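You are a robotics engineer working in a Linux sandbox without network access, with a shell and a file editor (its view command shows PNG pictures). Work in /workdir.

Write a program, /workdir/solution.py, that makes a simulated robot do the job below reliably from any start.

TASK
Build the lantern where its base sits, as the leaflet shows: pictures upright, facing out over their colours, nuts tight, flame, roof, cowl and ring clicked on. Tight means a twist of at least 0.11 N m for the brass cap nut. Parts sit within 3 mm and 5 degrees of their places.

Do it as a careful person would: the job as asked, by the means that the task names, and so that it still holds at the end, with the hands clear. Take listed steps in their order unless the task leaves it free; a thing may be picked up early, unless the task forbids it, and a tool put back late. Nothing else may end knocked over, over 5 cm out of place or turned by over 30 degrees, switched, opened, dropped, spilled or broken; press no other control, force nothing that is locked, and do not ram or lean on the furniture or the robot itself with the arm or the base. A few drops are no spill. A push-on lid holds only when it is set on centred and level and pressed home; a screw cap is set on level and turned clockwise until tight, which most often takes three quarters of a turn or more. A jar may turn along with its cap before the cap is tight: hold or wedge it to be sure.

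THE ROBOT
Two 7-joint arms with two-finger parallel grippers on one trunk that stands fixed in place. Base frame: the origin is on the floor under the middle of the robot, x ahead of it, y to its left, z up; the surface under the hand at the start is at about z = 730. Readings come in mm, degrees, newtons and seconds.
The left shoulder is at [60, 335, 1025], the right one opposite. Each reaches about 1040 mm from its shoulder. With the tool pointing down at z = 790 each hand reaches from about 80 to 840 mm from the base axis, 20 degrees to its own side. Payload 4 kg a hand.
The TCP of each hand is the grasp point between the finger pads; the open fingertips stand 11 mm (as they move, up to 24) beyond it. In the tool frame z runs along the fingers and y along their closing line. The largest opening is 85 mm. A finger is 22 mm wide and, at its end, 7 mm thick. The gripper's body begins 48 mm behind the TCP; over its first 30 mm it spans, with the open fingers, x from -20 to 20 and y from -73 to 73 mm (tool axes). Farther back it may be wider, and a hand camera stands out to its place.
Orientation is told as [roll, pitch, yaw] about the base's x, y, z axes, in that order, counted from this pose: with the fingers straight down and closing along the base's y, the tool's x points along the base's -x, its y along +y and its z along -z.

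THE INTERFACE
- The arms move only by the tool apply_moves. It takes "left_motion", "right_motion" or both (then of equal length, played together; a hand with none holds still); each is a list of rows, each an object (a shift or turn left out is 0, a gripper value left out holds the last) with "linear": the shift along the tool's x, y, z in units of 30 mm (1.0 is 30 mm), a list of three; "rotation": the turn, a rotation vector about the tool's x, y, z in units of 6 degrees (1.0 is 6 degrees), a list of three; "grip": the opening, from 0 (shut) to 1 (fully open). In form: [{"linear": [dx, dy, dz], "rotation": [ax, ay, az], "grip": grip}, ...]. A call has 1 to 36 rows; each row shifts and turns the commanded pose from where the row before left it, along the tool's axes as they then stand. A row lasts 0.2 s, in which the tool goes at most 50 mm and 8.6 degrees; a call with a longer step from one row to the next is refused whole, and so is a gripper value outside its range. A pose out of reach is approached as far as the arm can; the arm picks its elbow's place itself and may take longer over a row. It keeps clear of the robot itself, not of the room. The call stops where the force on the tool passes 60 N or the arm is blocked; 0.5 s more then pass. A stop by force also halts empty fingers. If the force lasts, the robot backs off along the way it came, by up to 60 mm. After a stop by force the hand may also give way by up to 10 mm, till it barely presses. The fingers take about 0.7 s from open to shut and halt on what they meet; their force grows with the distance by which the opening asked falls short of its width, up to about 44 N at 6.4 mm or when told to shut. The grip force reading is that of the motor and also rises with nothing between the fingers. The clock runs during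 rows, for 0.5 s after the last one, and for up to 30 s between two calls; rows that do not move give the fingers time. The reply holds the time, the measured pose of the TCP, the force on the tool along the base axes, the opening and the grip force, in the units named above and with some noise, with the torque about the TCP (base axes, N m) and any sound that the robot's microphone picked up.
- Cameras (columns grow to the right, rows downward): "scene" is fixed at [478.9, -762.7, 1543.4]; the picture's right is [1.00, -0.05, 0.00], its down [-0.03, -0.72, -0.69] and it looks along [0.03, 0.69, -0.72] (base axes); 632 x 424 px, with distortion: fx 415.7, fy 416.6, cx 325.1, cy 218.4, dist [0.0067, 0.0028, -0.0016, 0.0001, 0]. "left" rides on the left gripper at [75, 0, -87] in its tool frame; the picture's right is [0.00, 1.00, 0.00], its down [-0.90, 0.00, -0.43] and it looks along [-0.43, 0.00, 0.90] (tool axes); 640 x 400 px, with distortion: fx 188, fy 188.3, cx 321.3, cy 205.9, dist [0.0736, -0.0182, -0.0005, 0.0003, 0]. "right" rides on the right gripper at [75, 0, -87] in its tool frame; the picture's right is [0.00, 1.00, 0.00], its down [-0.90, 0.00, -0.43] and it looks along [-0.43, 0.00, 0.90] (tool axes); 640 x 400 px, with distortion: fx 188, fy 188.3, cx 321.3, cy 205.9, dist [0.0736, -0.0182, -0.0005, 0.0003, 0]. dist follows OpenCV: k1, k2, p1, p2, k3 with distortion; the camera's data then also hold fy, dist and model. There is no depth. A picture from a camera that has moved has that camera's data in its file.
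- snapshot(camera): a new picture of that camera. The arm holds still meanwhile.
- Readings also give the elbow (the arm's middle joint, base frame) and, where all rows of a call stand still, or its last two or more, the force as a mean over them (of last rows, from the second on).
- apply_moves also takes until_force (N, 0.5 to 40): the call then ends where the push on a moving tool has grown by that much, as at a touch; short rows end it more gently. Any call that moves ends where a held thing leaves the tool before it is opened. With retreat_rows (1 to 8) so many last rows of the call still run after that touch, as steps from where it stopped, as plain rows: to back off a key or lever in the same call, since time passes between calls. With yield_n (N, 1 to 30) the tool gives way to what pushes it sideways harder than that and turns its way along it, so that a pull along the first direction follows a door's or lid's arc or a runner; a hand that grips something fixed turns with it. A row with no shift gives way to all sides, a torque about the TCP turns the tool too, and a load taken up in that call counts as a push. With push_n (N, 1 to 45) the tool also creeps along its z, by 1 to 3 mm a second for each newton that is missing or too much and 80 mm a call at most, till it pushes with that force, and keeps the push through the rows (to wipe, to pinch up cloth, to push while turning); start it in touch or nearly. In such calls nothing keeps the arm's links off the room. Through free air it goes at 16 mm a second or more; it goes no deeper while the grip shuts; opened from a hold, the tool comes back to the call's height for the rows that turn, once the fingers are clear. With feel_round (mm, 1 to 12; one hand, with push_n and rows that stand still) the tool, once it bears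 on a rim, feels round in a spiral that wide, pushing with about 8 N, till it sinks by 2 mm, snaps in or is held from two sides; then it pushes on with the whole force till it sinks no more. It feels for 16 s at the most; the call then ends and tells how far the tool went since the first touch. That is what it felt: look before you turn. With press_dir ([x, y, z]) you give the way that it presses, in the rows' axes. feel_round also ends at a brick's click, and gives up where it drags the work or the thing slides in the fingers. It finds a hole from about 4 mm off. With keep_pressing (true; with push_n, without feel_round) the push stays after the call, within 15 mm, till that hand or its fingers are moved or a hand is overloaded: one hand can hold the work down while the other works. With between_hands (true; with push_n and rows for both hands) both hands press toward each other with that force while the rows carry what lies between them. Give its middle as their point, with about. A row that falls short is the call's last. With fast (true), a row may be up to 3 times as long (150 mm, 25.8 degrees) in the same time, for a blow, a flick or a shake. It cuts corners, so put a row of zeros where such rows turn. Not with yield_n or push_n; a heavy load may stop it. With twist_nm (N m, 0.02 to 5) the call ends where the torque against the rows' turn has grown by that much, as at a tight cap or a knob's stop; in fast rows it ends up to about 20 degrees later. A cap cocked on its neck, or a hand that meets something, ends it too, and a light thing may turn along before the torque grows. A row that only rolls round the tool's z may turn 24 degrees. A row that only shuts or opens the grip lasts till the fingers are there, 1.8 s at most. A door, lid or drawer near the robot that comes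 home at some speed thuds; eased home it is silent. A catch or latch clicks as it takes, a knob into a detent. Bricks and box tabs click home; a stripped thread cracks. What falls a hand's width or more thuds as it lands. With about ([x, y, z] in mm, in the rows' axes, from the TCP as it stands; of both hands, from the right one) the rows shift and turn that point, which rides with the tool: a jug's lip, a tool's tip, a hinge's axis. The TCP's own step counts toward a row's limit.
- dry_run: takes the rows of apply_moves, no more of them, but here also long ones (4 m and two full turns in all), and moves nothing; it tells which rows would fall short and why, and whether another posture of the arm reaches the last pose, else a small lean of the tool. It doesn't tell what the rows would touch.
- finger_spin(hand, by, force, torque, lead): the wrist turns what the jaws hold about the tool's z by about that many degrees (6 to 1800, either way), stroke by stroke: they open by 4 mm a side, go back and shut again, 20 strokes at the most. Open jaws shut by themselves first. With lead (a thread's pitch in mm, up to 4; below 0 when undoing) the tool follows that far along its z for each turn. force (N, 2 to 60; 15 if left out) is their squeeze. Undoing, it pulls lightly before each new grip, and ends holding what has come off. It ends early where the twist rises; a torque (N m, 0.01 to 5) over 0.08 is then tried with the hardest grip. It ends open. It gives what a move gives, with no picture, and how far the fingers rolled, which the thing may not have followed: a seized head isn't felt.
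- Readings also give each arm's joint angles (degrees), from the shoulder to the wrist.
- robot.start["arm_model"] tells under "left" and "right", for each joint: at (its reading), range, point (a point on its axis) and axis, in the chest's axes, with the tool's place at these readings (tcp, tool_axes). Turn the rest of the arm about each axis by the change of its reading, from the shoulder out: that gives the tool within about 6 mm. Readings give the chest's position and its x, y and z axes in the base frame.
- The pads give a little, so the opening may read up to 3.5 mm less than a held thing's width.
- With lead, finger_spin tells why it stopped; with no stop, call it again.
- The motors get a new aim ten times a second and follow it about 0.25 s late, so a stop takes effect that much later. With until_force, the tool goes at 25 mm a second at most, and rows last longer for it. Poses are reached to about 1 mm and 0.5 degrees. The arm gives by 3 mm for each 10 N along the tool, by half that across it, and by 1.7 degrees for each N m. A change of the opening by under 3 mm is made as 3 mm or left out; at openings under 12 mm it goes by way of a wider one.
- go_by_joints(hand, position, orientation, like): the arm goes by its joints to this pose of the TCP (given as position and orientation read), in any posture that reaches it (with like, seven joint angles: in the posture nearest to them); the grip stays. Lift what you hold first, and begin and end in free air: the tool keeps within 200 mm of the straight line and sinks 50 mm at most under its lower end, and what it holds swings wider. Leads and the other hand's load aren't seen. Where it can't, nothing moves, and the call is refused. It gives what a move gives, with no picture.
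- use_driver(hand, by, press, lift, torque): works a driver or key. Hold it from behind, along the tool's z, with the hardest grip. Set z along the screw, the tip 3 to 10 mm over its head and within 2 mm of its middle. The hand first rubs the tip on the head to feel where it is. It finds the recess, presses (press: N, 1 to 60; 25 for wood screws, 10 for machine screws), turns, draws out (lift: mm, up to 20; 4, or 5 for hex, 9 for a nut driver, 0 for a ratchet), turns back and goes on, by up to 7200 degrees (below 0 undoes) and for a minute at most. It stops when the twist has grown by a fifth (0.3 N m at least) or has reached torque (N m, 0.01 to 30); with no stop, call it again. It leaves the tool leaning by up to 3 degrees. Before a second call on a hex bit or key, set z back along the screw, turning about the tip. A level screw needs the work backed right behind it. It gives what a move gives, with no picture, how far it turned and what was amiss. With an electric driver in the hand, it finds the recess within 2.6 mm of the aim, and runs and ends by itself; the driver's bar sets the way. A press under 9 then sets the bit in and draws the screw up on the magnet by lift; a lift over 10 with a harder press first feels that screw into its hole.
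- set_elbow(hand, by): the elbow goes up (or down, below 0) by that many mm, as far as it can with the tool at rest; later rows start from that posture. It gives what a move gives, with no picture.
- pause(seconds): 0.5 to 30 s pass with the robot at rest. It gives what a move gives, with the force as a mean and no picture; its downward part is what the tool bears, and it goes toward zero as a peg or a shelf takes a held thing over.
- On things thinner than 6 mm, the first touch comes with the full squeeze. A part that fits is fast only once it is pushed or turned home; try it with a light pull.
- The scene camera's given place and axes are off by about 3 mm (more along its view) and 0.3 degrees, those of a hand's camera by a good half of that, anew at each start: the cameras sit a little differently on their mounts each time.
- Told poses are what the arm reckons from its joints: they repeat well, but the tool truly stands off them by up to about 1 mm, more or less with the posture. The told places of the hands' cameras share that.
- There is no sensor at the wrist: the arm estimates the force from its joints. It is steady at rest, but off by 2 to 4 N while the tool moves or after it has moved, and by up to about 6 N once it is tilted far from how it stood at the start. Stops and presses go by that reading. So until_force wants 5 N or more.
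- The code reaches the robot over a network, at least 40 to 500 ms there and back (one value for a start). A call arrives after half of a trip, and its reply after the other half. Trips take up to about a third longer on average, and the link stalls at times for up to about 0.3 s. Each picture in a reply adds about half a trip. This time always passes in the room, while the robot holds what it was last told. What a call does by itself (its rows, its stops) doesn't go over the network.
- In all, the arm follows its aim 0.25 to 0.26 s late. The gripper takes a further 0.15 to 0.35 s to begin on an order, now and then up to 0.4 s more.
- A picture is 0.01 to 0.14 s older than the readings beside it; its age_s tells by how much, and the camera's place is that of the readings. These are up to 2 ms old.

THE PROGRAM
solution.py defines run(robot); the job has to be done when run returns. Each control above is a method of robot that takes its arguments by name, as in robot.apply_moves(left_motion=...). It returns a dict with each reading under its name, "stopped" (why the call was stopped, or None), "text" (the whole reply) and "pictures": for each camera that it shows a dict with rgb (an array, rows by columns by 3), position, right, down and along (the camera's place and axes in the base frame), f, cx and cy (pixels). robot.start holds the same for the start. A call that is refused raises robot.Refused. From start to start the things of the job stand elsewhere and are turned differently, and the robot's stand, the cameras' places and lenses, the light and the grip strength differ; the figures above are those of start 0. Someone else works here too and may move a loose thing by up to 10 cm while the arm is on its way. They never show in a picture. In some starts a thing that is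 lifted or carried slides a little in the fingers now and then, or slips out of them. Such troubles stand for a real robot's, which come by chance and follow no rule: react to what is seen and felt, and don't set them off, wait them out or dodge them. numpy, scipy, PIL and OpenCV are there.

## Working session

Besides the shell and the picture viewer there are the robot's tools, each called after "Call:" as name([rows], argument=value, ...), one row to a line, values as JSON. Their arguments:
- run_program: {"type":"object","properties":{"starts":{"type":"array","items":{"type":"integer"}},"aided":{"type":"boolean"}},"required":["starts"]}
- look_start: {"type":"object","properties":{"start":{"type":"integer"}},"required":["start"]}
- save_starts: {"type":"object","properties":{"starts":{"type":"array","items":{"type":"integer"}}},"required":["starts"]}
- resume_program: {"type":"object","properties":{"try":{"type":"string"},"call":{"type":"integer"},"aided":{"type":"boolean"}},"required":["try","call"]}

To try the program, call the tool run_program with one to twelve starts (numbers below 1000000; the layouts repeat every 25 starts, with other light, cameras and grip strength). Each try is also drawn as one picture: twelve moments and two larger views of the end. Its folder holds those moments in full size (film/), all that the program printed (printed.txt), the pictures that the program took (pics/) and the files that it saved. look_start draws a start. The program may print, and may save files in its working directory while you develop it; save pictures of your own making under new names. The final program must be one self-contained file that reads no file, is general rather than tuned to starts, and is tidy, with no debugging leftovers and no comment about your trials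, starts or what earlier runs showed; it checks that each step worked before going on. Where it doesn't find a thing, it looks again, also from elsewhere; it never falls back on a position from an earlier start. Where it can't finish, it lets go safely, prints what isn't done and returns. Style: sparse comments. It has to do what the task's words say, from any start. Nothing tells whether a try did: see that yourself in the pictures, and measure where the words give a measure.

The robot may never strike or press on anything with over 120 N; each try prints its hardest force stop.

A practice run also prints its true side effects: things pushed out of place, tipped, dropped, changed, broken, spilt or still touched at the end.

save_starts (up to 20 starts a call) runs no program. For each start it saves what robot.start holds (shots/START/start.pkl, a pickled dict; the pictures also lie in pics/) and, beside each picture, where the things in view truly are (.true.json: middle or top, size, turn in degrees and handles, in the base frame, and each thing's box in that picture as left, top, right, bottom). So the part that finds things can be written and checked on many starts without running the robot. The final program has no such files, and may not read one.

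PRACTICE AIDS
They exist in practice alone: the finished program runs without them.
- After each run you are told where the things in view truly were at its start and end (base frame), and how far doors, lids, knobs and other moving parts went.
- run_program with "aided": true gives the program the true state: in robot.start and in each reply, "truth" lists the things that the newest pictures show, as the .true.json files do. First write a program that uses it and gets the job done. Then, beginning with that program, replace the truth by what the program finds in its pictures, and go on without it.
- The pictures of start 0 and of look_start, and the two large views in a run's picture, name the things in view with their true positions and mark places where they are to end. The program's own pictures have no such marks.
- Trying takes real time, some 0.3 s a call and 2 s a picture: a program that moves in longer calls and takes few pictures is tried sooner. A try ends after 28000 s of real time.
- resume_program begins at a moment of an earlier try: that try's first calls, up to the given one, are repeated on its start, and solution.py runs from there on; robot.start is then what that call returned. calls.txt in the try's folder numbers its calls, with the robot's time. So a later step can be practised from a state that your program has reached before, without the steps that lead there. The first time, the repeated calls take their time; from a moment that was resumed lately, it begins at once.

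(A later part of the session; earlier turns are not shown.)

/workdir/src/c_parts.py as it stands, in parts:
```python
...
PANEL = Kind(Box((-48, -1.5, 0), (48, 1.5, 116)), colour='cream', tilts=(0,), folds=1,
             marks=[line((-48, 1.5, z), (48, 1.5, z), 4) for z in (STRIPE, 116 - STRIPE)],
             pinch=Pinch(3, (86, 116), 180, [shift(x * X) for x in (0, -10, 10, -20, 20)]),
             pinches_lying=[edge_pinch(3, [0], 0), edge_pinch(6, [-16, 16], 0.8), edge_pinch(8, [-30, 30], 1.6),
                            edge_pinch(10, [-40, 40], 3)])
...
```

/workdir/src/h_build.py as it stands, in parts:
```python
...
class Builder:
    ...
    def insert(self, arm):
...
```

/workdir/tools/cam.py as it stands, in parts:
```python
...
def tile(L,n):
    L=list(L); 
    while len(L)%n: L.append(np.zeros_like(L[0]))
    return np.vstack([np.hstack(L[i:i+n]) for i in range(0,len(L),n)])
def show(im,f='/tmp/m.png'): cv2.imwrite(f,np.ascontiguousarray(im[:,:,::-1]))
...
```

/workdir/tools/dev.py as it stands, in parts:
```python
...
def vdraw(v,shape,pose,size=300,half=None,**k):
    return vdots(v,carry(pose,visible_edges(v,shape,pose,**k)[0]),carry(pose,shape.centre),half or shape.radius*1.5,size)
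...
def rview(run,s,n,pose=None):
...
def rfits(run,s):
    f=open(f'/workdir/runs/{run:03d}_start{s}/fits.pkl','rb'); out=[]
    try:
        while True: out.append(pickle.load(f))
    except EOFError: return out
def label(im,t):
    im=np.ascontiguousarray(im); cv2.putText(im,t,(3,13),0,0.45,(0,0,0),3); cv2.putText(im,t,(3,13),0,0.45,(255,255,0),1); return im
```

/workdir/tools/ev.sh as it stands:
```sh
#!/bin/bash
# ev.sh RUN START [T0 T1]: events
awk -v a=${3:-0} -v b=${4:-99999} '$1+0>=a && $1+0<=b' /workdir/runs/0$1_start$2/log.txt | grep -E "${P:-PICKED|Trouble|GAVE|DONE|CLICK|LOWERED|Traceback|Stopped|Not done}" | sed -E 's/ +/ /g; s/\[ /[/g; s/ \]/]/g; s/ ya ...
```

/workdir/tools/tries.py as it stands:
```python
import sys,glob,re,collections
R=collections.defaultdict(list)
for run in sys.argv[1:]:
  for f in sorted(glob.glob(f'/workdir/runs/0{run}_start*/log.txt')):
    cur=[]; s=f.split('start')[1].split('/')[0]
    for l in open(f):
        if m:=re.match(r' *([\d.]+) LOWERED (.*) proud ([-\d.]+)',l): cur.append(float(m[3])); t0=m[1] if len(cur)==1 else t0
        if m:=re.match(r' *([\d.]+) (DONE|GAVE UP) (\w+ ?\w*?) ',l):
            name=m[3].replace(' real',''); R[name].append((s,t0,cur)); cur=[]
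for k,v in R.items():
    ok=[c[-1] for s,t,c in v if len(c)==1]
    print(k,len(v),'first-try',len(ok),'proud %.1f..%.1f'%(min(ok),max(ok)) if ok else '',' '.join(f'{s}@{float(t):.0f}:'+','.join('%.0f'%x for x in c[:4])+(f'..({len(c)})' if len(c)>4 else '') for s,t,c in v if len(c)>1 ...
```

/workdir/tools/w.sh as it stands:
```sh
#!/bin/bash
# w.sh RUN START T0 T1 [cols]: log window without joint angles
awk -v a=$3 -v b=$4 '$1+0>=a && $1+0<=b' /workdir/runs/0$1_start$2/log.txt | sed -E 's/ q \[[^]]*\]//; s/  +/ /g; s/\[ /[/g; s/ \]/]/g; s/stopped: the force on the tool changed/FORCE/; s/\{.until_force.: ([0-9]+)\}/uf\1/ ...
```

Call:
run_program(starts=[600,601,605,608,609,611,612,614,615,618,622,624])

```text
start 600: the program ran to its end; ended at 3218 s after 1315 calls; force stops 0; side effects: none; picture: runs/023_start600/film.png
truly, at the start (base frame, mm): candle cup middle [473.0, -390.0, 750.0], turned 27.0 degrees; candle body middle [605.0, -315.0, 759.0], turned 180.0 degrees; battery middle [612.0, -425.0, 743.0], turned 1.0 degrees; grooved post middle [760.0, 310.0, 802.0], turned -90.0 degrees; grooved post middle [760.0, 250.0, 802.0], turned -90.0 degrees; grooved post middle [760.0, 190.0, 802.0], turned -90.0 degrees; grooved post middle [760.0, 130.0, 802.0], turned -90.0 degrees; leaf panel middle [665.0, 280.0, 797.0], turned -90.0 degrees; sun panel middle [560.0, 165.0, 797.0], turned -90.0 degrees; wave panel middle [560.0, 280.0, 797.0], turned -90.0 degrees; flower panel middle [665.0, 165.0, 797.0], turned -90.0 degrees; top frame middle [715.0, -310.0, 755.0], turned -90.0 degrees; flame top middle [500.0, -310.0, 758.0], turned 18.0 degrees; brass cap nut middle [821.0, 60.0, 740.0], turned -74.0 degrees; brass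 cap nut middle [515.0, 256.0, 749.0], turned -169.0 degrees; brass cap nut middle [473.0, 157.0, 749.0], turned 22.0 degrees
truly, at the end (base frame, mm): grooved post middle [604.0, 30.0, 814.0], turned -91.0 degrees; grooved post middle [604.0, -80.0, 814.0], turned 180.0 degrees; grooved post middle [715.0, 30.0, 814.0], turned -90.0 degrees; leaf panel middle [605.0, -26.0, 817.0], turned -90.0 degrees; sun panel middle [660.0, -81.0, 817.0], turned 1.0 degrees; flower panel middle [659.0, 29.0, 817.0], turned -180.0 degrees; top frame middle [661.0, -25.0, 881.0], turned -90.0 degrees; brass cap nut middle [605.0, -80.0, 895.0], turned 140.0 degrees; brass cap nut middle [715.0, 30.0, 895.0], turned 2.0 degrees; brass cap nut middle [715.0, -80.0, 895.0], turned 93.0 degrees; brass cap nut middle [605.0, 30.0, 895.0], turned 79.0 degrees; lantern roof middle [661.0, -25.0, 913.0], turned -167.0 degrees; chimney cowl middle [661.0, -25.0, 953.0], turned -150.0 degrees; carrying ring middle [661.0, -25.0, 986.0], turned 90.0 degrees; box of coloured card middle [495.0, -830.0, 769.0], turned 180.0 degrees; stapler arm middle [248.0, -850.0, 798.0], turned to -0.0 degrees (shut 0.0, open 9.0)
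truly, parts that move: stapler arm turns from 0 (shut) to 9 (open) degrees: -0 at the start, -0 to -0 on the way, -0 at the end

start 601: the program ran to its end; ended at 2980 s after 1184 calls; force stops 0; side effects: none; picture: runs/023_start601/film.png
truly, at the start (base frame, mm): candle cup middle [582.0, -347.0, 750.0], turned -84.0 degrees; candle body middle [732.0, -551.0, 750.0], turned 51.0 degrees; battery middle [536.0, -528.0, 743.0], turned 3.0 degrees; grooved post middle [760.0, 210.0, 802.0], turned -90.0 degrees; grooved post middle [760.0, 150.0, 802.0], turned -90.0 degrees; grooved post middle [760.0, 90.0, 802.0], turned -90.0 degrees; grooved post middle [760.0, 30.0, 802.0], turned -90.0 degrees; leaf panel middle [665.0, 180.0, 797.0], turned -90.0 degrees; sun panel middle [560.0, 65.0, 797.0], turned -90.0 degrees; wave panel middle [560.0, 180.0, 797.0], turned -90.0 degrees; flower panel middle [665.0, 65.0, 797.0], turned -90.0 degrees; top frame middle [715.0, -410.0, 755.0], turned -90.0 degrees; flame top middle [487.0, -393.0, 758.0], turned -98.0 degrees; brass cap nut middle [529.0, 153.0, 749.0], turned 117.0 degrees; brass cap nut middle [762.0, -159.0, 749.0], turned 170.0 degrees; brass cap nut middle [479.0, -150.0, 749.0], turned -6.0 degrees
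truly, at the end (base frame, mm): grooved post middle [605.0, -69.0, 814.0], turned -180.0 degrees; grooved post middle [605.0, -179.0, 814.0], turned -90.0 degrees; grooved post middle [715.0, -70.0, 814.0], turned -90.0 degrees; leaf panel middle [606.0, -125.0, 817.0], turned -90.0 degrees; sun panel middle [661.0, -179.0, 817.0], turned 0.0 degrees; flower panel middle [660.0, -69.0, 817.0], turned 180.0 degrees; top frame middle [661.0, -125.0, 881.0], turned -90.0 degrees; brass cap nut middle [606.0, -70.0, 895.0], turned -68.0 degrees; brass cap nut middle [716.0, -180.0, 895.0], turned -85.0 degrees; brass cap nut middle [606.0, -180.0, 895.0], turned 82.0 degrees; brass cap nut middle [716.0, -70.0, 895.0], turned -146.0 degrees; lantern roof middle [661.0, -125.0, 913.0], turned -170.0 degrees; chimney cowl middle [661.0, -125.0, 953.0], turned -171.0 degrees; carrying ring middle [661.0, -125.0, 986.0], turned 90.0 degrees

start 605: the program ran to its end; ended at 2648 s after 1049 calls; force stops 0; side effects: none; picture: runs/023_start605/film.png
truly, at the start (base frame, mm): candle cup middle [627.0, -88.0, 750.0], turned -179.0 degrees; candle body middle [606.0, -411.0, 750.0], turned -41.0 degrees; battery middle [583.0, -332.0, 764.0], turned 110.0 degrees; grooved post middle [760.0, 360.0, 802.0], turned -90.0 degrees; grooved post middle [760.0, 300.0, 802.0], turned -90.0 degrees; grooved post middle [760.0, 240.0, 802.0], turned -90.0 degrees; grooved post middle [760.0, 180.0, 802.0], turned -90.0 degrees; leaf panel middle [665.0, 330.0, 797.0], turned -90.0 degrees; sun panel middle [560.0, 215.0, 797.0], turned -90.0 degrees; wave panel middle [560.0, 330.0, 797.0], turned -90.0 degrees; flower panel middle [665.0, 215.0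, 797.0], turned -90.0 degrees; top frame middle [715.0, -260.0, 755.0], turned -90.0 degrees; flame top middle [475.0, -324.0, 758.0], turned -49.0 degrees; brass cap nut middle [468.0, 180.0, 749.0], turned -35.0 degrees; brass cap nut middle [516.0, 149.0, 749.0], turned 77.0 degrees; brass cap nut middle [483.0, 330.0, 749.0], turned 25.0 degrees
truly, at the end (base frame, mm): grooved post middle [606.0, 80.0, 814.0], turned -90.0 degrees; grooved post middle [605.0, -30.0, 814.0], turned -180.0 degrees; grooved post middle [716.0, -30.0, 814.0], turned -90.0 degrees; leaf panel middle [605.0, 25.0, 817.0], turned -91.0 degrees; sun panel middle [660.0, -31.0, 817.0], turned 0.0 degrees; top frame middle [660.0, 25.0, 881.0], turned -90.0 degrees; brass cap nut middle [715.0, -30.0, 895.0], turned -11.0 degrees; brass cap nut middle [716.0, 80.0, 895.0], turned -132.0 degrees; brass cap nut middle [606.0, 80.0, 895.0], turned 87.0 degrees; brass cap nut middle [605.0, -30.0, 895.0], turned 105.0 degrees; lantern roof middle [660.0, 25.0, 913.0], turned -169.0 degrees; chimney cowl middle [660.0, 25.0, 953.0], turned 38.0 degrees; carrying ring middle [660.0, 25.0, 986.0], turned -90.0 degrees; box of coloured card middle [495.0, -780.0, 769.0], turned -180.0 degrees; stapler arm middle [249.0, -800.0, 798.0], turned to -0.0 degrees (shut 0.0, open 9.0); stapler middle [250.0, -800.0, 773.0], turned -172.0 degrees
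truly, parts that move: stapler arm turns from 0 (shut) to 9 (open) degrees: -0 at the start, -0 to -0 on the way, -0 at the end

start 608: the program ran to its end; ended at 2791 s after 990 calls; force stops 0; side effects: none; picture: runs/023_start608/film.png
truly, at the start (base frame, mm): candle cup middle [606.0, -280.0, 750.0], turned -90.0 degrees; candle body middle [630.0, -478.0, 749.0], turned -173.0 degrees; battery middle [686.0, -564.0, 755.0], turned 125.0 degrees; grooved post middle [760.0, 260.0, 802.0], turned -90.0 degrees; grooved post middle [760.0, 200.0, 802.0], turned -90.0 degrees; grooved post middle [760.0, 140.0, 802.0], turned -90.0 degrees; grooved post middle [760.0, 80.0, 802.0], turned -90.0 degrees; leaf panel middle [665.0, 230.0, 797.0], turned -90.0 degrees; sun panel middle [560.0, 115.0, 797.0], turned -90.0 degrees; wave panel middle [560.0, 230.0, 797.0], turned -90.0 degrees; flower panel middle [665.0, 115.0, 797.0], turned -90.0 degrees; top frame middle [715.0, -360.0, 755.0], turned -90.0 degrees; flame top middle [576.0, -340.0, 758.0], turned 56.0 degrees; brass cap nut middle [448.0, -118.0, 743.0], turned -69.0 degrees; brass cap nut middle [480.0, -15.0, 749.0], turned -85.0 degrees; brass cap nut middle [491.0, 114.0, 749.0], turned 114.0 degrees
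truly, at the end (base frame, mm): grooved post middle [604.0, -19.0, 814.0], turned -90.0 degrees; grooved post middle [605.0, -130.0, 814.0], turned -180.0 degrees; grooved post middle [715.0, -19.0, 814.0], turned -91.0 degrees; leaf panel middle [605.0, -74.0, 817.0], turned -90.0 degrees; sun panel middle [661.0, -129.0, 817.0], turned 0.0 degrees; flower panel middle [660.0, -19.0, 817.0], turned -179.0 degrees; top frame middle [660.0, -74.0, 881.0], turned -90.0 degrees; brass cap nut middle [605.0, -20.0, 895.0], turned -50.0 degrees; brass cap nut middle [605.0, -130.0, 895.0], turned -9.0 degrees; brass cap nut middle [715.0, -19.0, 895.0], turned 170.0 degrees; brass cap nut middle [715.0, -129.0, 895.0], turned 41.0 degrees; lantern roof middle [660.0, -74.0, 913.0], turned -168.0 degrees; chimney cowl middle [660.0, -74.0, 953.0], turned -158.0 degrees; carrying ring middle [660.0, -74.0, 986.0], turned 90.0 degrees; box of coloured card middle [495.0, -880.0, 769.0], turned 180.0 degrees

start 609: the program ran to its end; ended at 2706 s after 1027 calls; force stops 0; side effects: none; picture: runs/023_start609/film.png
truly, at the start (base frame, mm): candle cup middle [786.0, 44.0, 750.0], turned 140.0 degrees; candle body middle [599.0, -406.0, 750.0], turned -49.0 degrees; battery middle [664.0, -385.0, 755.0], turned 168.0 degrees; grooved post middle [760.0, 360.0, 802.0], turned -90.0 degrees; grooved post middle [760.0, 300.0, 802.0], turned -90.0 degrees; grooved post middle [760.0, 240.0, 802.0], turned -90.0 degrees; grooved post middle [760.0, 180.0, 802.0], turned -90.0 degrees; leaf panel middle [665.0, 330.0, 797.0], turned -90.0 degrees; sun panel middle [560.0, 215.0, 797.0], turned -90.0 degrees; wave panel middle [560.0,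 330.0, 797.0], turned -90.0 degrees; flower panel middle [665.0, 215.0, 797.0], turned -90.0 degrees; top frame middle [715.0, -260.0, 755.0], turned -90.0 degrees; flame top middle [471.0, 29.0, 758.0], turned 61.0 degrees; brass cap nut middle [518.0, 377.0, 749.0], turned 91.0 degrees; brass cap nut middle [439.0, 231.0, 740.0], turned -72.0 degrees; brass cap nut middle [660.0, -75.0, 749.0], turned 99.0 degrees
truly, at the end (base frame, mm): grooved post middle [605.0, 81.0, 814.0], turned -91.0 degrees; grooved post middle [604.0, -29.0, 814.0], turned 180.0 degrees; grooved post middle [715.0, 79.0, 814.0], turned -90.0 degrees; grooved post middle [714.0, -31.0, 814.0], turned -91.0 degrees; leaf panel middle [604.0, 26.0, 817.0], turned -91.0 degrees; sun panel middle [658.0, -30.0, 817.0], turned -1.0 degrees; flower panel middle [659.0, 81.0, 817.0], turned 179.0 degrees; top frame middle [660.0, 25.0, 881.0], turned -90.0 degrees; brass cap nut middle [604.0, -29.0, 895.0], turned -32.0 degrees; brass cap nut middle [605.0, 81.0, 895.0], turned -29.0 degrees; brass cap nut middle [715.0, 80.0, 895.0], turned 174.0 degrees; brass cap nut middle [714.0, -30.0, 895.0], turned -153.0 degrees; lantern roof middle [660.0, 25.0, 913.0], turned -169.0 degrees; chimney cowl middle [660.0, 25.0, 953.0], turned 64.0 degrees; carrying ring middle [660.0, 25.0, 986.0], turned -90.0 degrees; box of coloured card middle [495.0, -780.0, 769.0], turned -180.0 degrees

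start 611: the program ran to its end; ended at 2358 s after 978 calls; force stops 0; side effects: none; picture: runs/023_start611/film.png
truly, at the start (base frame, mm): candle cup middle [572.0, -246.0, 750.0], turned 179.0 degrees; candle body middle [600.0, -488.0, 750.0], turned -179.0 degrees; battery middle [589.0, -356.0, 764.0], turned -36.0 degrees; grooved post middle [760.0, 310.0, 802.0], turned -90.0 degrees; grooved post middle [760.0, 250.0, 802.0], turned -90.0 degrees; grooved post middle [760.0, 190.0, 802.0], turned -90.0 degrees; grooved post middle [760.0, 130.0, 802.0], turned -90.0 degrees; leaf panel middle [665.0, 280.0, 797.0], turned -90.0 degrees; sun panel middle [560.0, 165.0, 797.0], turned -90.0 degrees; wave panel middle [560.0, 280.0, 797.0], turned -90.0 degrees; flower panel middle [665.0, 165.0, 797.0], turned -90.0 degrees; top frame middle [715.0, -310.0, 755.0], turned -90.0 degrees; flame top middle [606.0, -147.0, 758.0], turned 155.0 degrees; brass cap nut middle [472.0, -221.0, 749.0], turned -54.0 degrees; brass cap nut middle [740.0, 91.0, 749.0], turned -150.0 degrees; brass cap nut middle [479.0, 172.0, 749.0], turned 25.0 degrees
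truly, at the end (base frame, mm): grooved post middle [605.0, 30.0, 814.0], turned -90.0 degrees; grooved post middle [605.0, -79.0, 814.0], turned 179.0 degrees; grooved post middle [715.0, 30.0, 814.0], turned -90.0 degrees; leaf panel middle [605.0, -25.0, 817.0], turned -90.0 degrees; sun panel middle [660.0, -80.0, 817.0], turned 0.0 degrees; flower panel middle [660.0, 31.0, 817.0], turned 180.0 degrees; top frame middle [661.0, -24.0, 881.0], turned -90.0 degrees; brass cap nut middle [605.0, 30.0, 895.0], turned -42.0 degrees; brass cap nut middle [605.0, -80.0, 895.0], turned -72.0 degrees; brass cap nut middle [715.0, 30.0, 895.0], turned -161.0 degrees; brass cap nut middle [715.0, -80.0, 895.0], turned 169.0 degrees; lantern roof middle [661.0, -24.0, 913.0], turned -167.0 degrees; chimney cowl middle [661.0, -24.0, 953.0], turned 78.0 degrees; carrying ring middle [661.0, -24.0, 986.0], turned 90.0 degrees; box of coloured card middle [495.0, -830.0, 769.0], turned 180.0 degrees; stapler arm middle [248.0, -850.0, 798.0], turned to -0.0 degrees (shut 0.0, open 9.0)
truly, parts that move: stapler arm turns from 0 (shut) to 9 (open) degrees: -0 at the start, -0 to -0 on the way, -0 at the end

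start 612: the program ran to its end; ended at 2590 s after 1080 calls; force stops 0; side effects: none; picture: runs/023_start612/film.png
truly, at the start (base frame, mm): candle cup middle [465.0, -190.0, 750.0], turned -55.0 degrees; candle body middle [596.0, -464.0, 750.0], turned -152.0 degrees; battery middle [562.0, -431.0, 743.0], turned -1.0 degrees; grooved post middle [760.0, 310.0, 802.0], turned -90.0 degrees; grooved post middle [760.0, 250.0, 802.0], turned -90.0 degrees; grooved post middle [760.0, 190.0, 802.0], turned -90.0 degrees; grooved post middle [760.0, 130.0, 802.0], turned -90.0 degrees; leaf panel middle [665.0, 280.0, 797.0], turned -90.0 degrees; sun panel middle [560.0, 165.0, 797.0], turned -90.0 degrees; wave panel middle [560.0, 280.0, 797.0], turned -90.0 degrees; flower panel middle [665.0, 165.0, 797.0], turned -90.0 degrees; top frame middle [715.0, -310.0, 755.0], turned -90.0 degrees; flame top middle [535.0, -254.0, 758.0], turned 94.0 degrees; brass cap nut middle [756.0, 75.0, 749.0], turned 176.0 degrees; brass cap nut middle [444.0, -314.0, 740.0], turned -58.0 degrees; brass cap nut middle [520.0, -115.0, 749.0], turned -28.0 degrees
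truly, at the end (base frame, mm): grooved post middle [605.0, 30.0, 814.0], turned -90.0 degrees; grooved post middle [605.0, -80.0, 814.0], turned 178.0 degrees; grooved post middle [716.0, 31.0, 814.0], turned -90.0 degrees; leaf panel middle [606.0, -24.0, 817.0], turned -90.0 degrees; sun panel middle [659.0, -80.0, 817.0], turned 0.0 degrees; flower panel middle [661.0, 30.0, 817.0], turned -180.0 degrees; top frame middle [660.0, -24.0, 881.0], turned -90.0 degrees; brass cap nut middle [605.0, -80.0, 895.0], turned -93.0 degrees; brass cap nut middle [605.0, 30.0, 895.0], turned -150.0 degrees; brass cap nut middle [715.0, -80.0, 895.0], turned 20.0 degrees; brass cap nut middle [715.0, 30.0, 895.0], turned -34.0 degrees; lantern roof middle [660.0, -24.0, 913.0], turned -168.0 degrees; chimney cowl middle [660.0, -24.0, 953.0], turned -29.0 degrees; carrying ring middle [660.0, -24.0, 986.0], turned 90.0 degrees; box of coloured card middle [495.0, -830.0, 769.0], turned 180.0 degrees; stapler arm middle [248.0, -850.0, 798.0], turned to -0.0 degrees (shut 0.0, open 9.0)
truly, parts that move: stapler arm turns from 0 (shut) to 9 (open) degrees: -0 at the start, -0 to -0 on the way, -0 at the end

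start 614: the program ran to its end; ended at 2815 s after 1191 calls; force stops 0; side effects: none; picture: runs/023_start614/film.png
truly, at the start (base frame, mm): candle cup middle [504.0, 80.0, 750.0], turned -152.0 degrees; candle body middle [591.0, -452.0, 750.0], turned 39.0 degrees; battery middle [686.0, -437.0, 755.0], turned 154.0 degrees; grooved post middle [760.0, 310.0, 802.0], turned -90.0 degrees; grooved post middle [760.0, 250.0, 802.0], turned -90.0 degrees; grooved post middle [760.0, 190.0, 802.0], turned -90.0 degrees; grooved post middle [760.0, 130.0, 802.0], turned -90.0 degrees; leaf panel middle [665.0, 280.0, 797.0], turned -90.0 degrees; sun panel middle [560.0, 165.0, 797.0], turned -90.0 degrees; wave panel middle [560.0, 280.0, 797.0], turned -90.0 degrees; flower panel middle [665.0, 165.0, 797.0], turned -90.0 degrees; top frame middle [715.0, -310.0, 755.0], turned -90.0 degrees; flame top middle [484.0, -286.0, 758.0], turned 83.0 degrees; brass cap nut middle [717.0, 123.0, 749.0], turned -66.0 degrees; brass cap nut middle [511.0, 235.0, 749.0], turned 70.0 degrees; brass cap nut middle [465.0, 147.0, 749.0], turned 37.0 degrees
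truly, at the end (base frame, mm): grooved post middle [605.0, 31.0, 814.0], turned -90.0 degrees; grooved post middle [605.0, -79.0, 814.0], turned 180.0 degrees; grooved post middle [715.0, 30.0, 814.0], turned -90.0 degrees; leaf panel middle [605.0, -23.0, 817.0], turned -91.0 degrees; sun panel middle [659.0, -78.0, 817.0], turned 0.0 degrees; flower panel middle [661.0, 30.0, 817.0], turned 180.0 degrees; top frame middle [661.0, -24.0, 881.0], turned -90.0 degrees; brass cap nut middle [605.0, -79.0, 895.0], turned -5.0 degrees; brass cap nut middle [715.0, 31.0, 895.0], turned -150.0 degrees; brass cap nut middle [715.0, -79.0, 895.0], turned 99.0 degrees; brass cap nut middle [605.0, 31.0, 895.0], turned -154.0 degrees; lantern roof middle [661.0, -24.0, 913.0], turned -170.0 degrees; chimney cowl middle [661.0, -24.0, 953.0], turned 5.0 degrees; carrying ring middle [661.0, -24.0, 986.0], turned 90.0 degrees; box of coloured card middle [495.0, -830.0, 769.0], turned 180.0 degrees; stapler arm middle [248.0, -850.0, 798.0], turned to -0.0 degrees (shut 0.0, open 9.0)
truly, parts that move: stapler arm turns from 0 (shut) to 9 (open) degrees: -0 at the start, -0 to -0 on the way, -0 at the end

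start 615: the program ran to its end; ended at 2577 s after 1086 calls; force stops 0; side effects: none; picture: runs/023_start615/film.png
truly, at the start (base frame, mm): candle cup middle [479.0, -229.0, 750.0], turned -76.0 degrees; candle body middle [508.0, -461.0, 750.0], turned -114.0 degrees; battery middle [515.0, -344.0, 764.0], turned -55.0 degrees; grooved post middle [760.0, 310.0, 802.0], turned -90.0 degrees; grooved post middle [760.0, 250.0, 802.0], turned -90.0 degrees; grooved post middle [760.0, 190.0, 802.0], turned -90.0 degrees; grooved post middle [760.0, 130.0, 802.0], turned -90.0 degrees; leaf panel middle [665.0, 280.0, 797.0], turned -90.0 degrees; sun panel middle [560.0, 165.0, 797.0], turned -90.0 degrees; wave panel middle [560.0, 280.0, 797.0], turned -90.0 degrees; flower panel middle [665.0, 165.0, 797.0], turned -90.0 degrees; top frame middle [715.0, -310.0, 755.0], turned -90.0 degrees; flame top middle [482.0, -153.0, 758.0], turned 36.0 degrees; brass cap nut middle [524.0, 306.0, 749.0], turned -86.0 degrees; brass cap nut middle [641.0, -180.0, 749.0], turned 166.0 degrees; brass cap nut middle [522.0, 256.0, 749.0], turned -158.0 degrees
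truly, at the end (base frame, mm): grooved post middle [606.0, 30.0, 814.0], turned -89.0 degrees; grooved post middle [605.0, -80.0, 814.0], turned 179.0 degrees; grooved post middle [715.0, 30.0, 814.0], turned -91.0 degrees; sun panel middle [661.0, -80.0, 817.0], turned 0.0 degrees; flower panel middle [661.0, 31.0, 817.0], turned 180.0 degrees; top frame middle [660.0, -24.0, 881.0], turned -90.0 degrees; brass cap nut middle [606.0, -80.0, 895.0], turned 72.0 degrees; brass cap nut middle [716.0, 30.0, 895.0], turned -35.0 degrees; brass cap nut middle [606.0, 30.0, 895.0], turned -87.0 degrees; brass cap nut middle [716.0, -80.0, 895.0], turned -170.0 degrees; lantern roof middle [660.0, -24.0, 913.0], turned -167.0 degrees; chimney cowl middle [660.0, -24.0, 953.0], turned -165.0 degrees; carrying ring middle [660.0, -24.0, 986.0], turned -90.0 degrees; box of coloured card middle [495.0, -830.0, 769.0], turned 180.0 degrees; stapler arm middle [248.0, -850.0, 798.0], turned to -0.0 degrees (shut 0.0, open 9.0)
truly, parts that move: stapler arm turns from 0 (shut) to 9 (open) degrees: -0 at the start, -0 to -0 on the way, -0 at the end

start 618: the program ran to its end; ended at 2392 s after 1003 calls; force stops 0; side effects: none; picture: runs/023_start618/film.png
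truly, at the start (base frame, mm): candle cup middle [455.0, -245.0, 749.0], turned 81.0 degrees; candle body middle [558.0, -338.0, 759.0], turned -113.0 degrees; battery middle [648.0, -493.0, 755.0], turned 53.0 degrees; grooved post middle [760.0, 310.0, 802.0], turned -90.0 degrees; grooved post middle [760.0, 250.0, 802.0], turned -90.0 degrees; grooved post middle [760.0, 190.0, 802.0], turned -90.0 degrees; grooved post middle [760.0, 130.0, 802.0], turned -90.0 degrees; leaf panel middle [665.0, 280.0, 797.0], turned -90.0 degrees; sun panel middle [560.0, 165.0, 797.0], turned -90.0 degrees; wave panel middle [560.0, 280.0, 797.0], turned -90.0 degrees; flower panel middle [665.0, 165.0, 797.0], turned -90.0 degrees; top frame middle [715.0, -310.0, 755.0], turned -90.0 degrees; flame top middle [540.0, -201.0, 758.0], turned 2.0 degrees; brass cap nut middle [448.0, 83.0, 740.0], turned -81.0 degrees; brass cap nut middle [475.0, 253.0, 749.0], turned 25.0 degrees; brass cap nut middle [481.0, -156.0, 749.0], turned 39.0 degrees
truly, at the end (base frame, mm): grooved post middle [605.0, 31.0, 814.0], turned -90.0 degrees; grooved post middle [605.0, -80.0, 814.0], turned -179.0 degrees; grooved post middle [715.0, 30.0, 814.0], turned -90.0 degrees; leaf panel middle [605.0, -24.0, 817.0], turned -90.0 degrees; sun panel middle [662.0, -80.0, 817.0], turned 0.0 degrees; flower panel middle [660.0, 30.0, 817.0], turned 180.0 degrees; top frame middle [660.0, -24.0, 881.0], turned -90.0 degrees; brass cap nut middle [605.0, 30.0, 895.0], turned -15.0 degrees; brass cap nut middle [605.0, -80.0, 895.0], turned -164.0 degrees; brass cap nut middle [715.0, 30.0, 895.0], turned 56.0 degrees; brass cap nut middle [715.0, -80.0, 895.0], turned -33.0 degrees; lantern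 roof middle [660.0, -24.0, 913.0], turned -170.0 degrees; chimney cowl middle [660.0, -24.0, 953.0], turned 158.0 degrees; carrying ring middle [660.0, -24.0, 986.0], turned 90.0 degrees; box of coloured card middle [495.0, -830.0, 769.0], turned 180.0 degrees; stapler arm middle [248.0, -850.0, 798.0], turned to -0.0 degrees (shut 0.0, open 9.0)
truly, parts that move: stapler arm turns from 0 (shut) to 9 (open) degrees: -0 at the start, -0 to -0 on the way, -0 at the end

start 622: the program ran to its end; ended at 2432 s after 1004 calls; force stops 0; side effects: none; picture: runs/023_start622/film.png
truly, at the start (base frame, mm): candle cup middle [604.0, -104.0, 750.0], turned 75.0 degrees; candle body middle [582.0, -235.0, 759.0], turned 164.0 degrees; battery middle [565.0, -339.0, 755.0], turned 89.0 degrees; grooved post middle [760.0, 410.0, 802.0], turned -90.0 degrees; grooved post middle [760.0, 350.0, 802.0], turned -90.0 degrees; grooved post middle [760.0, 290.0, 802.0], turned -90.0 degrees; grooved post middle [760.0, 230.0, 802.0], turned -90.0 degrees; leaf panel middle [665.0, 380.0, 797.0], turned -90.0 degrees; sun panel middle [560.0, 265.0, 797.0], turned -90.0 degrees; wave panel middle [560.0, 380.0, 797.0], turned -90.0 degrees; flower panel middle [665.0, 265.0, 797.0], turned -90.0 degrees; top frame middle [715.0, -210.0, 755.0], turned -90.0 degrees; flame top middle [510.0, -143.0, 758.0], turned -71.0 degrees; brass cap nut middle [503.0, -28.0, 749.0], turned 27.0 degrees; brass cap nut middle [447.0, -61.0, 743.0], turned 39.0 degrees; brass cap nut middle [780.0, 66.0, 749.0], turned -110.0 degrees
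truly, at the end (base frame, mm): grooved post middle [605.0, 129.0, 814.0], turned -90.0 degrees; grooved post middle [606.0, 19.0, 814.0], turned -90.0 degrees; grooved post middle [715.0, 129.0, 814.0], turned -90.0 degrees; grooved post middle [716.0, 19.0, 814.0], turned -90.0 degrees; sun panel middle [661.0, 19.0, 817.0], turned 0.0 degrees; flower panel middle [660.0, 129.0, 817.0], turned -180.0 degrees; top frame middle [661.0, 75.0, 881.0], turned -89.0 degrees; brass cap nut middle [715.0, 129.0, 895.0], turned 148.0 degrees; brass cap nut middle [605.0, 129.0, 895.0], turned 33.0 degrees; brass cap nut middle [716.0, 19.0, 895.0], turned -8.0 degrees; brass cap nut middle [606.0, 19.0, 895.0], turned 142.0 degrees; lantern roof middle [661.0, 75.0, 913.0], turned -160.0 degrees; chimney cowl middle [661.0, 75.0, 953.0], turned -173.0 degrees; carrying ring middle [661.0, 75.0, 986.0], turned -90.0 degrees; box of coloured card middle [495.0, -730.0, 769.0], turned 180.0 degrees; stapler arm middle [248.0, -750.0, 798.0], turned to -0.0 degrees (shut 0.0, open 9.0)
truly, parts that move: stapler arm turns from 0 (shut) to 9 (open) degrees: -0 at the start, -0 to -0 on the way, -0 at the end

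start 624: the program ran to its end; ended at 2936 s after 1163 calls; force stops 0; side effects: none; picture: runs/023_start624/film.png
truly, at the start (base frame, mm): candle cup middle [486.0, -392.0, 750.0], turned 102.0 degrees; candle body middle [671.0, -434.0, 750.0], turned 152.0 degrees; battery middle [533.0, -330.0, 764.0], turned -46.0 degrees; grooved post middle [760.0, 310.0, 802.0], turned -90.0 degrees; grooved post middle [760.0, 250.0, 802.0], turned -90.0 degrees; grooved post middle [760.0, 190.0, 802.0], turned -90.0 degrees; grooved post middle [760.0, 130.0, 802.0], turned -90.0 degrees; leaf panel middle [665.0, 280.0, 797.0], turned -90.0 degrees; sun panel middle [560.0, 165.0, 797.0], turned -90.0 degrees; wave panel middle [560.0, 280.0, 797.0], turned -90.0 degrees; flower panel middle [665.0, 165.0, 797.0], turned -90.0 degrees; top frame middle [715.0, -310.0, 755.0], turned -90.0 degrees; flame top middle [527.0, -96.0, 758.0], turned -165.0 degrees; brass cap nut middle [494.0, 204.0, 749.0], turned 167.0 degrees; brass cap nut middle [762.0, -46.0, 749.0], turned -143.0 degrees; brass cap nut middle [562.0, -48.0, 749.0], turned 99.0 degrees
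truly, at the end (base frame, mm): grooved post middle [604.0, 30.0, 814.0], turned -90.0 degrees; grooved post middle [606.0, -80.0, 814.0], turned -179.0 degrees; grooved post middle [715.0, 31.0, 814.0], turned -89.0 degrees; sun panel middle [662.0, -80.0, 817.0], turned 0.0 degrees; flower panel middle [660.0, 31.0, 817.0], turned -180.0 degrees; top frame middle [661.0, -25.0, 881.0], turned -89.0 degrees; brass cap nut middle [715.0, 31.0, 895.0], turned -154.0 degrees; brass cap nut middle [716.0, -79.0, 895.0], turned -32.0 degrees; brass cap nut middle [606.0, -80.0, 895.0], turned -179.0 degrees; brass cap nut middle [605.0, 30.0, 895.0], turned -34.0 degrees; lantern roof middle [661.0, -25.0, 913.0], turned -165.0 degrees; chimney cowl middle [661.0, -25.0, 953.0], turned -166.0 degrees; carrying ring middle [661.0, -25.0, 986.0], turned 90.0 degrees; box of coloured card middle [495.0, -830.0, 769.0], turned 180.0 degrees; stapler arm middle [248.0, -850.0, 798.0], turned to -0.0 degrees (shut 0.0, open 9.0)
truly, parts that move: stapler arm turns from 0 (shut) to 9 (open) degrees: -0 at the start, -0 to -0 on the way, -0 at the end
```

```bash
cd /workdir; for d in runs/023_start*; do s=${d##*start}; echo "$s: $(grep -E 'Trouble|GAVE|Stopped|Not done|is built' $d/log.txt | sed -E 's/ +/ /g; s/Trouble: (the )?//; s/\.[0-9] / /' | tr '\n' ';' | cut -c1-420) snaps $(grep -c snap $d/log.txt)"; done; python tools/tries.py 23 | tail -30; grep -h finger_spin runs/023_start600/log.txt | sed -E 's/.*\] //' | cut -c1-250 | sort | uniq -c | head
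```

```text
600: 1100 wave panel does not go home.;1290 wave panel does not go home.;3218 The lantern is built.; snaps 4
601:  573 robot refused a move: it found no way there; nothing moved.;1956 cap nut slipped out.;2655 cowl slipped out.;2979 The lantern is built.; snaps 4
605: 1322 a cap nut is not tight yet.;2647 The lantern is built.; snaps 4
608: 2791 The lantern is built.; snaps 4
609: 2705 The lantern is built.; snaps 4
611: 2357 The lantern is built.; snaps 4
612: 2590 The lantern is built.; snaps 4
614:  557 post slipped out.; 630 post slipped out.;1156 cap nut slipped out.;2815 The lantern is built.; snaps 4
615:  255 candle cup slipped out.; 524 left arm was held up.;2576 The lantern is built.; snaps 4
618: 2391 The lantern is built.; snaps 4
622: 2432 The lantern is built.; snaps 4
624: 2457 roof slipped out.;2714 ring slipped out.;2776 fingers missed the ring.;2935 The lantern is built.; snaps 4
candle cup 12 first-try 12 proud 0.1..1.0 
candle body 12 first-try 12 proud 0.0..0.9 
battery 12 first-try 12 proud -0.9..0.0 
flame top 12 first-try 12 proud 1.2..2.5 
post 48 first-try 42 proud -0.1..2.6 605@708:133,0 612@631:132,0 612@741:132,-0 614@724:132,0 624@793:7,7,-0 624@864:134,1
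flower panel 12 first-try 12 proud 0.1..1.3 
wave panel 12 first-try 8 proud 0.1..0.5 600@1014:121,121,122,121..(26) 614@943:118,0 622@821:118,1 624@1054:117,-1
sun panel 12 first-try 10 proud -0.2..0.8 601@1229:7,1 605@887:118,1
leaf panel 12 first-try 11 proud 0.2..0.7 624@1193:4,1
top frame 12 first-try 11 proud -0.4..0.6 624@1252:19,2
cap nut 48 first-try 42 proud -0.7..1.7 600@2612:5,1 608@2183:6,1 614@1226:4,-1 614@1503:5,-0 614@1781:5,-1 618@1532:6,0
roof 12 first-try 12 proud 1.4..2.1 
cowl 12 first-try 12 proud 1.3..2.1 
ring 12 first-try 12 proud 0.6..1.9 
      1 fingers rolled: 619.0 strokes: 6 stopped: the twist at the wrist rose to the torque asked for
      1 fingers rolled: 630.0 strokes: 6 stopped: the twist at the wrist rose to the torque asked for
      1 fingers rolled: 642.0 strokes: 6 stopped: the twist at the wrist rose to the torque asked for
      1 fingers rolled: 654.0 strokes: 6 stopped: the twist at the wrist rose to the torque asked for
      1 fingers rolled: 860.0 strokes: 6
      1 fingers rolled: 880.0 strokes: 6
      1 fingers rolled: 890.0 strokes: 6
      4 fingers rolled: 900.0 strokes: 6
      1 fingers rolled: 910.0 strokes: 6
```

View /workdir/runs/023_start624/film.png

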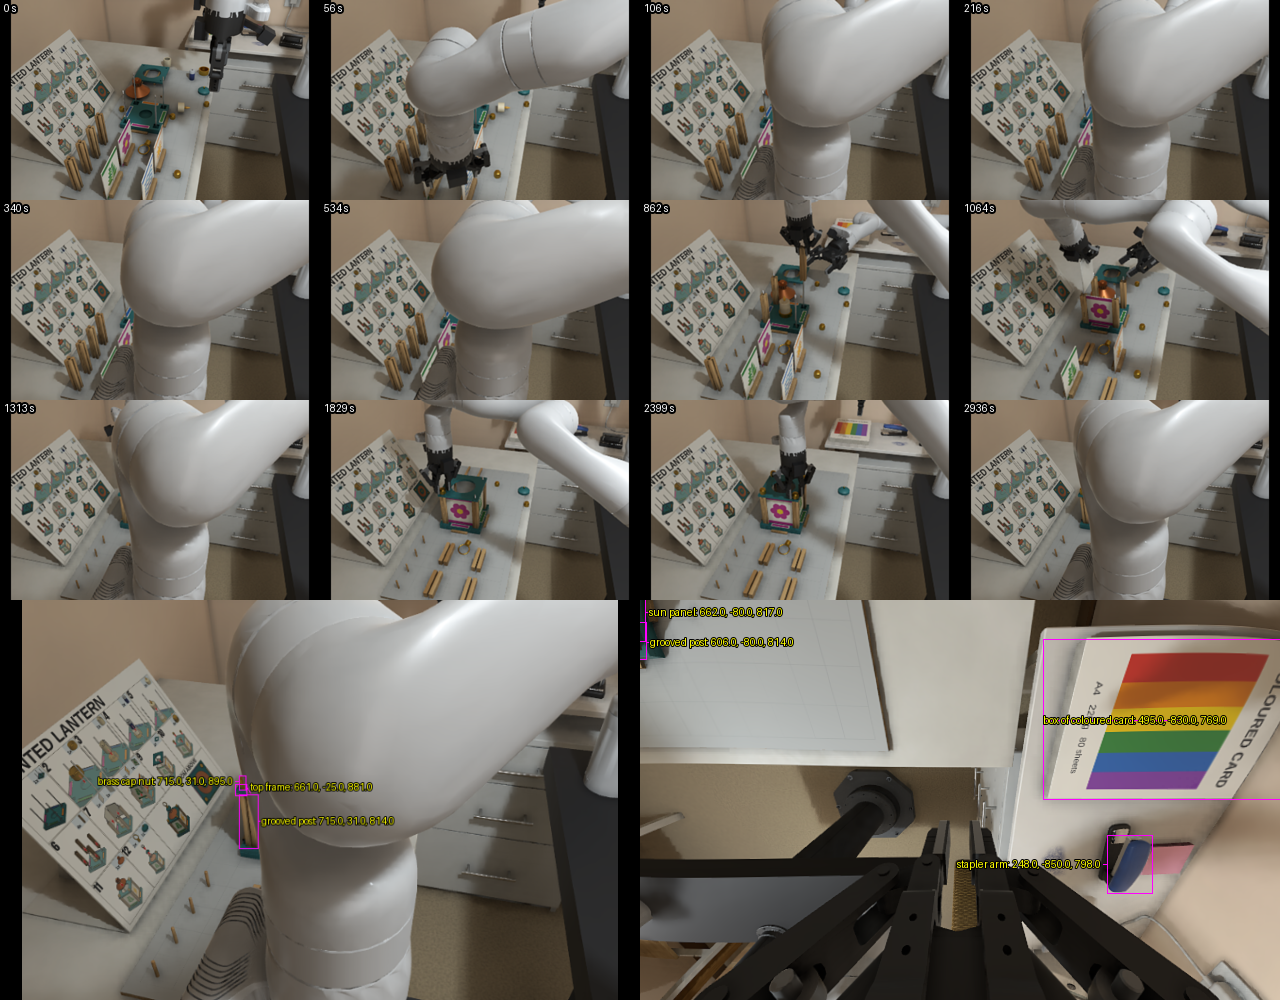

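```bash
cd /workdir && tools/w.sh 23 600 975 1030 210 | grep -v "[lr] insert 2\|sight 1\|pick 2"; echo; P="SIGHT|LOWERED|PICKED|Trouble" C=150 tools/ev.sh 23 600 1030 1420 | grep -v "SIGHT.*73[89]\.. \?\] t0" | awk 'NR%1==0' | cut -c1-135 | sed 's/wave panel //' | head -70
```

```text
 976.7 l move 20 [559.5 276.3 890.9] [-0.4 36.1 -90.1] F [0.5 0.9 0.] g 20.8 0.1
 976.7 fit PANEL [92] sup 0.57 d [0.4 0. -0.] rot [0. -0.1 0.7] -> [560.9 280. 738.8] t0.1@-158 off
 980.2 l pick 5 uf7 [560.5 275.8 850.2] [0.1 36.3 -88.8] F [0.2 1.3 0.1] g 20.8 0.1
 985.5 l pick 1 [560.9 276.1 844.7] [0.1 36.3 -89.] F [-0.3 1.3 0.] g 3.2 39.0
 987.4 l lift 5 [560.7 276.4 890.6] [0.2 36.2 -88.7] F [-1.3 1.1 -0.1] g 2.9 38.5
 987.4 PICKED wave panel left cost 2.5 width 3 open 21 lean 36->36 
 995.9 l move 36 [715.9 -20.5 1036.7] [-0.3 35.9 90.2] F [0. -0.1 0.2] g 2.9 38.9
 997.3 l move 2 [716.2 -20.4 1011.5] [-0.2 35.9 90.3] F [-1. 0.2 -0.7] g 2.9 39.0
1002.8 r post_helper 19 [584.2 -24.4 925.2] [0.8 59.5 -179.2] F [1.4 0.7 -1.3] g 85.1 0.0
1003.8 fit POST [93, 94] sup 0.49 d [-0. 0.2 0.] rot [-0. 0.1 -0.1] -> [715.5 -79.9 750.9] t0.1@6 off [-0.7 0.3 0.2] [-0. -0.3 -0.1]
1003.8 fit POST [93, 94] sup 0.47 d [0. -0. -0.] rot [0.2 0. 0.7] -> [715.6 29.9 750.8] t0.2@-76 off [-0.7 0.3 0.2] [-0. -0.3 -0.1]
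1003.8 held PANEL [93, 94] sup 0.65 d [-3.6 0.7 3.2] rot [0.3 1.9 -0.3] off [-0.7 0.3 0.2] [-0. -0.3 -0.1] cpu 1
1003.8 SIGHT wave panel part [712.9 -23.1 909.] t1.8@-14 seat [716.4 -25.5 758.7] t0.0@0 yaw -89.9/-90.0 
1008.1 l insert 6 uf7 [716.6 -21.4 986.4] [-2. 36.3 89.2] F [-0.2 0.2 0.5] g 2.9 38.2
1014.4 l lower 17 uf7 [716.9 -21.8 982.6] [-2.5 36.2 88.8] F [-0.7 0.4 0.7] g 2.9 38.7 stopped in row 8 (left hand): the force on the tool changed by as much as was asked; the commanded pose now lies on the row
1014.4 LOWERED wave panel proud 121.2 
1016.7 fit POST [95, 96] sup 0.52 d [-0.1 0.2 0.1] rot [0.1 0.1 -0.1] -> [715.5 -79.8 751.] t0.1@-58 off [-0.6 0.3 -0.] [0. -0.2 -0.1]
1016.7 fit POST [95, 96] sup 0.48 d [0. 0.1 -0.] rot [0.1 0.1 0.4] -> [715.6 30. 750.8] t0.2@-67 off [-0.6 0.3 -0.] [0. -0.2 -0.1]
1016.7 held PANEL [95, 96] sup 0.53 d [0.2 -0. 0.1] rot [-0.1 -0.2 0.] off [-0.6 0.3 -0.] [0. -0.2 -0.1] cpu 1
1016.7 SIGHT wave panel part [717.5 -25.3 886.6] t0.3@-172 seat [716.3 -25.4 758.8] t0.0@0 yaw -90.0/-90.1 
1019.9 l insert 1 uf7 [716.3 -22. 987.3] [-2. 36.5 89.2] F [-1. 1.2 -1.] g 2.9 37.8
1026.0 l lower 17 uf7 [717. -22.3 982.8] [-2. 36.4 89.1] F [-0.2 1. 2.7] g 2.9 38.8 stopped in row 8 (left hand): the force on the tool changed by as much as was asked; the commanded pose now lies on the row's 
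1026.0 LOWERED wave panel proud 121.3 
1028.3 fit POST [97, 98] sup 0.52 d [0. 0.2 0.1] rot [0.1 0. -0.5] -> [715.6 -79.9 750.9] t0.1@-88 off [-0.6 0.3 0.2] [-0. -0.3 -0.1]
1028.3 fit POST [97, 98] sup 0.49 d [0. 0.1 0.] rot [0.2 0.1 0.6] -> [715.6 30. 750.8] t0.2@-61 off [-0.6 0.3 0.2] [-0. -0.3 -0.1]
1028.3 held PANEL [97, 98] sup 0.58 d [0.1 -0. 0.1] rot [-0. -0.1 0.] off [-0.6 0.3 0.2] [-0. -0.3 -0.1] cpu 1
1028.3 SIGHT wave panel part [716.9 -25.9 886.8] t0.3@98 seat [716.4 -25.5 758.6] t0.0@0 yaw -89.9/-90.1 

1037.6 LOWERED proud 121.5 
1039.9 SIGHT part [717.2 -25.1 886.8] t0.3@-44 seat [716.2 -25.2 758.7] t0.0@0 yaw -90.4/-90.1 
1049.5 LOWERED proud 121.2 
1052.7 SIGHT part [716.4 -25.2 887.2] t0.5@165 seat [716.1 -25.3 758.7] t0.0@0 yaw -89.8/-90.1 
1062.3 LOWERED proud 121.3 
1064.6 SIGHT part [716.5 -26.7 886.9] t0.2@157 seat [716.2 -25.3 758.6] t0.0@0 yaw -90.3/-90.1 
1074.0 LOWERED proud 121.4 
1077.3 SIGHT part [717.1 -24.6 887.1] t0.2@5 seat [716.3 -25.3 758.7] t0.0@0 yaw -90.1/-90.0 
1087.0 LOWERED proud 121.4 
1089.3 SIGHT part [717.6 -25.1 886.6] t0.2@6 seat [716.4 -25.2 758.7] t0.0@0 yaw -89.6/-90.0 
1099.0 LOWERED proud 121.1 
1100.2 Trouble: the does not go home.
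1137.7 LOWERED proud 15.1 
1144.0 LOWERED proud 15.0 
1158.5 LOWERED proud 14.8 
1164.9 LOWERED proud 15.1 
1180.4 LOWERED proud 14.8 
1186.9 LOWERED proud 15.0 
1201.4 LOWERED proud 14.8 
1207.8 LOWERED proud 14.4 
1223.2 LOWERED proud 14.6 
1229.8 LOWERED proud 14.3 
1244.3 LOWERED proud 14.3 
1249.6 LOWERED proud 14.1 
1264.0 LOWERED proud 14.6 
1269.0 LOWERED proud 14.1 
1283.6 LOWERED proud 14.3 
1289.0 LOWERED proud 14.4 
1290.4 Trouble: the does not go home.
1326.3 LOWERED proud -0.0 
1359.9 PICKED left cost 3.5 width 3 open 21 lean 36->36 
1376.2 SIGHT part [712.9 -26.7 908.4] t0.8@56 seat [716.1 -25.1 758.6] t0.0@0 yaw -90.4/-89.8 
1401.0 LOWERED proud 0.9 
```

```bash
cd /workdir && cat tools/pv.py; cat > /tmp/t.py <<'E'
import sys; sys.path.insert(0,'/workdir/tools')
from dev import *
L=[]
for name,vs,guess,out,stack in rfits(23,600):
    if name=='PANEL' and vs[0][0] in (97,111):
        for k,p in vs:
            v=rview(23,600,k,p); L.append(label(vdraw(v,PANEL,out[0],600,half=90),str(k)))
show(tile(L,2))
E
python /tmp/t.py; tools/w.sh 23 600 1100 1146 210 | grep -v "[lr] insert 2\|sight 1\|pick 2"
```

```text
"""pv.py RUN START VIEW ... : plain pictures"""
import sys; sys.path.insert(0,'/workdir/tools')
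from dev import *
run,s=int(sys.argv[1]),int(sys.argv[2]); L=[]
for n in sys.argv[3:]:
    v=rview(run,s,int(n)); L.append(label(v.rgb.astype(np.uint8)[::-1,::-1],n))
    if os.environ.get('T'):
        for t in v.truth or []:
            if os.environ['T'] in t['name']: print(n,{k:t[k] for k in t if k in('name','centre','tilt','yaw')})
show(tile(L,int(os.environ.get('N',2))))
1100.2 Trouble: the wave panel does not go home.
1105.4 r move 19 [455.4 -525.5 1002.1] [0.3 -0.6 179.9] F [-0.3 1.8 -0.2] g 85.1 0.1
1106.4 l lift 1 uf12 [715.3 -22.7 994.4] [-1.6 36.1 88.8] F [-0.4 0.2 -0.1] g 2.9 38.9
1107.8 l lift 3 [715.5 -22.4 1014.1] [-1.6 36. 88.8] F [0.2 0.2 0.6] g 2.9 38.9
1116.2 l move 36 [559.3 276.6 923.2] [-2.1 36.6 -90.8] F [0.5 1.4 0.2] g 2.9 38.2
1117.5 l move 2 [559. 276.8 893.6] [-2.1 36.6 -90.8] F [-0.3 1.6 -0.7] g 2.9 38.5
1123.9 r post_helper 23 [466.1 117.8 843.4] [-0.8 59.5 -120.5] F [1.3 -0.7 -1.2] g 85.1 0.1
1125.0 fit None [109, 110] sup 0.60 d [-0. -0.6 -0.2] rot [0. -0.1 -0.2] -> [560.5 279.3 738.6] t0.1@-175 off [0.1 -0.2 0.3]
1125.0 held PANEL [109, 110] sup 0.62 d [0.2 5. -9.] rot [1.5 -0.1 0.1] off [0. 0. 0.] [0.1 -0.2 0.3] cpu 1
1125.0 SIGHT wave panel part [559.2 285.7 782.2] t1.8@-82 seat [560.8 279.3 738.8] t0.1@-158 yaw 90.7/90.7 
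1129.2 l insert 4 uf7 [559.2 274.2 877.1] [-1.7 34.9 -90.5] F [1. 1.6 -0.5] g 2.9 38.3
1135.8 l lower 29 uf7 [559.8 273. 865.7] [-1.6 35. -90.4] F [-0.9 0.4 0.8] g 2.9 38.8 stopped in row 10 (left hand): the force on the tool changed by as much as was asked; the commanded pose now lies on the row
1137.7 l lower 23 uf7 [559.7 272.5 865.7] [-1.6 35. -90.4] F [-0.1 0.8 0.5] g 2.9 38.4 stopped in row 5 (left hand): the force on the tool changed by as much as was asked; the commanded pose now lies on the row
1137.7 LOWERED wave panel proud 15.1 
1139.8 fit None [111, 112] sup 0.48 d [-0.2 -0.6 -0.2] rot [0.1 -0.2 -0.5] -> [560.3 279.3 738.6] t0.2@-164 off [-0.1 -0.1 -0.] [0. -0.2 0.2]
1139.8 held PANEL [111, 112] sup 0.60 d [-0.2 -0.2 -0.1] rot [-0. 0. 0.2] off [-0.1 -0.1 -0.] [0. -0.2 0.2] cpu 1
1139.8 SIGHT wave panel part [560.9 278.3 754.1] t0.2@-117 seat [560.7 279.4 738.8] t0.1@-158 yaw 90.9/90.6 
1144.0 l lower 23 uf7 [559.8 272.3 865.7] [-1.6 35.3 -90.4] F [-0.3 0.7 0.9] g 2.9 38.1 stopped in row 5 (left hand): the force on the tool changed by as much as was asked; the commanded pose now lies on the ro
1144.0 LOWERED wave panel proud 15.0 
1145.4 l insert 3 uf12 [559.9 273.4 878.2] [-1.8 34.6 -90.5] F [0.5 1.8 -0.8] g 2.9 38.4
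```

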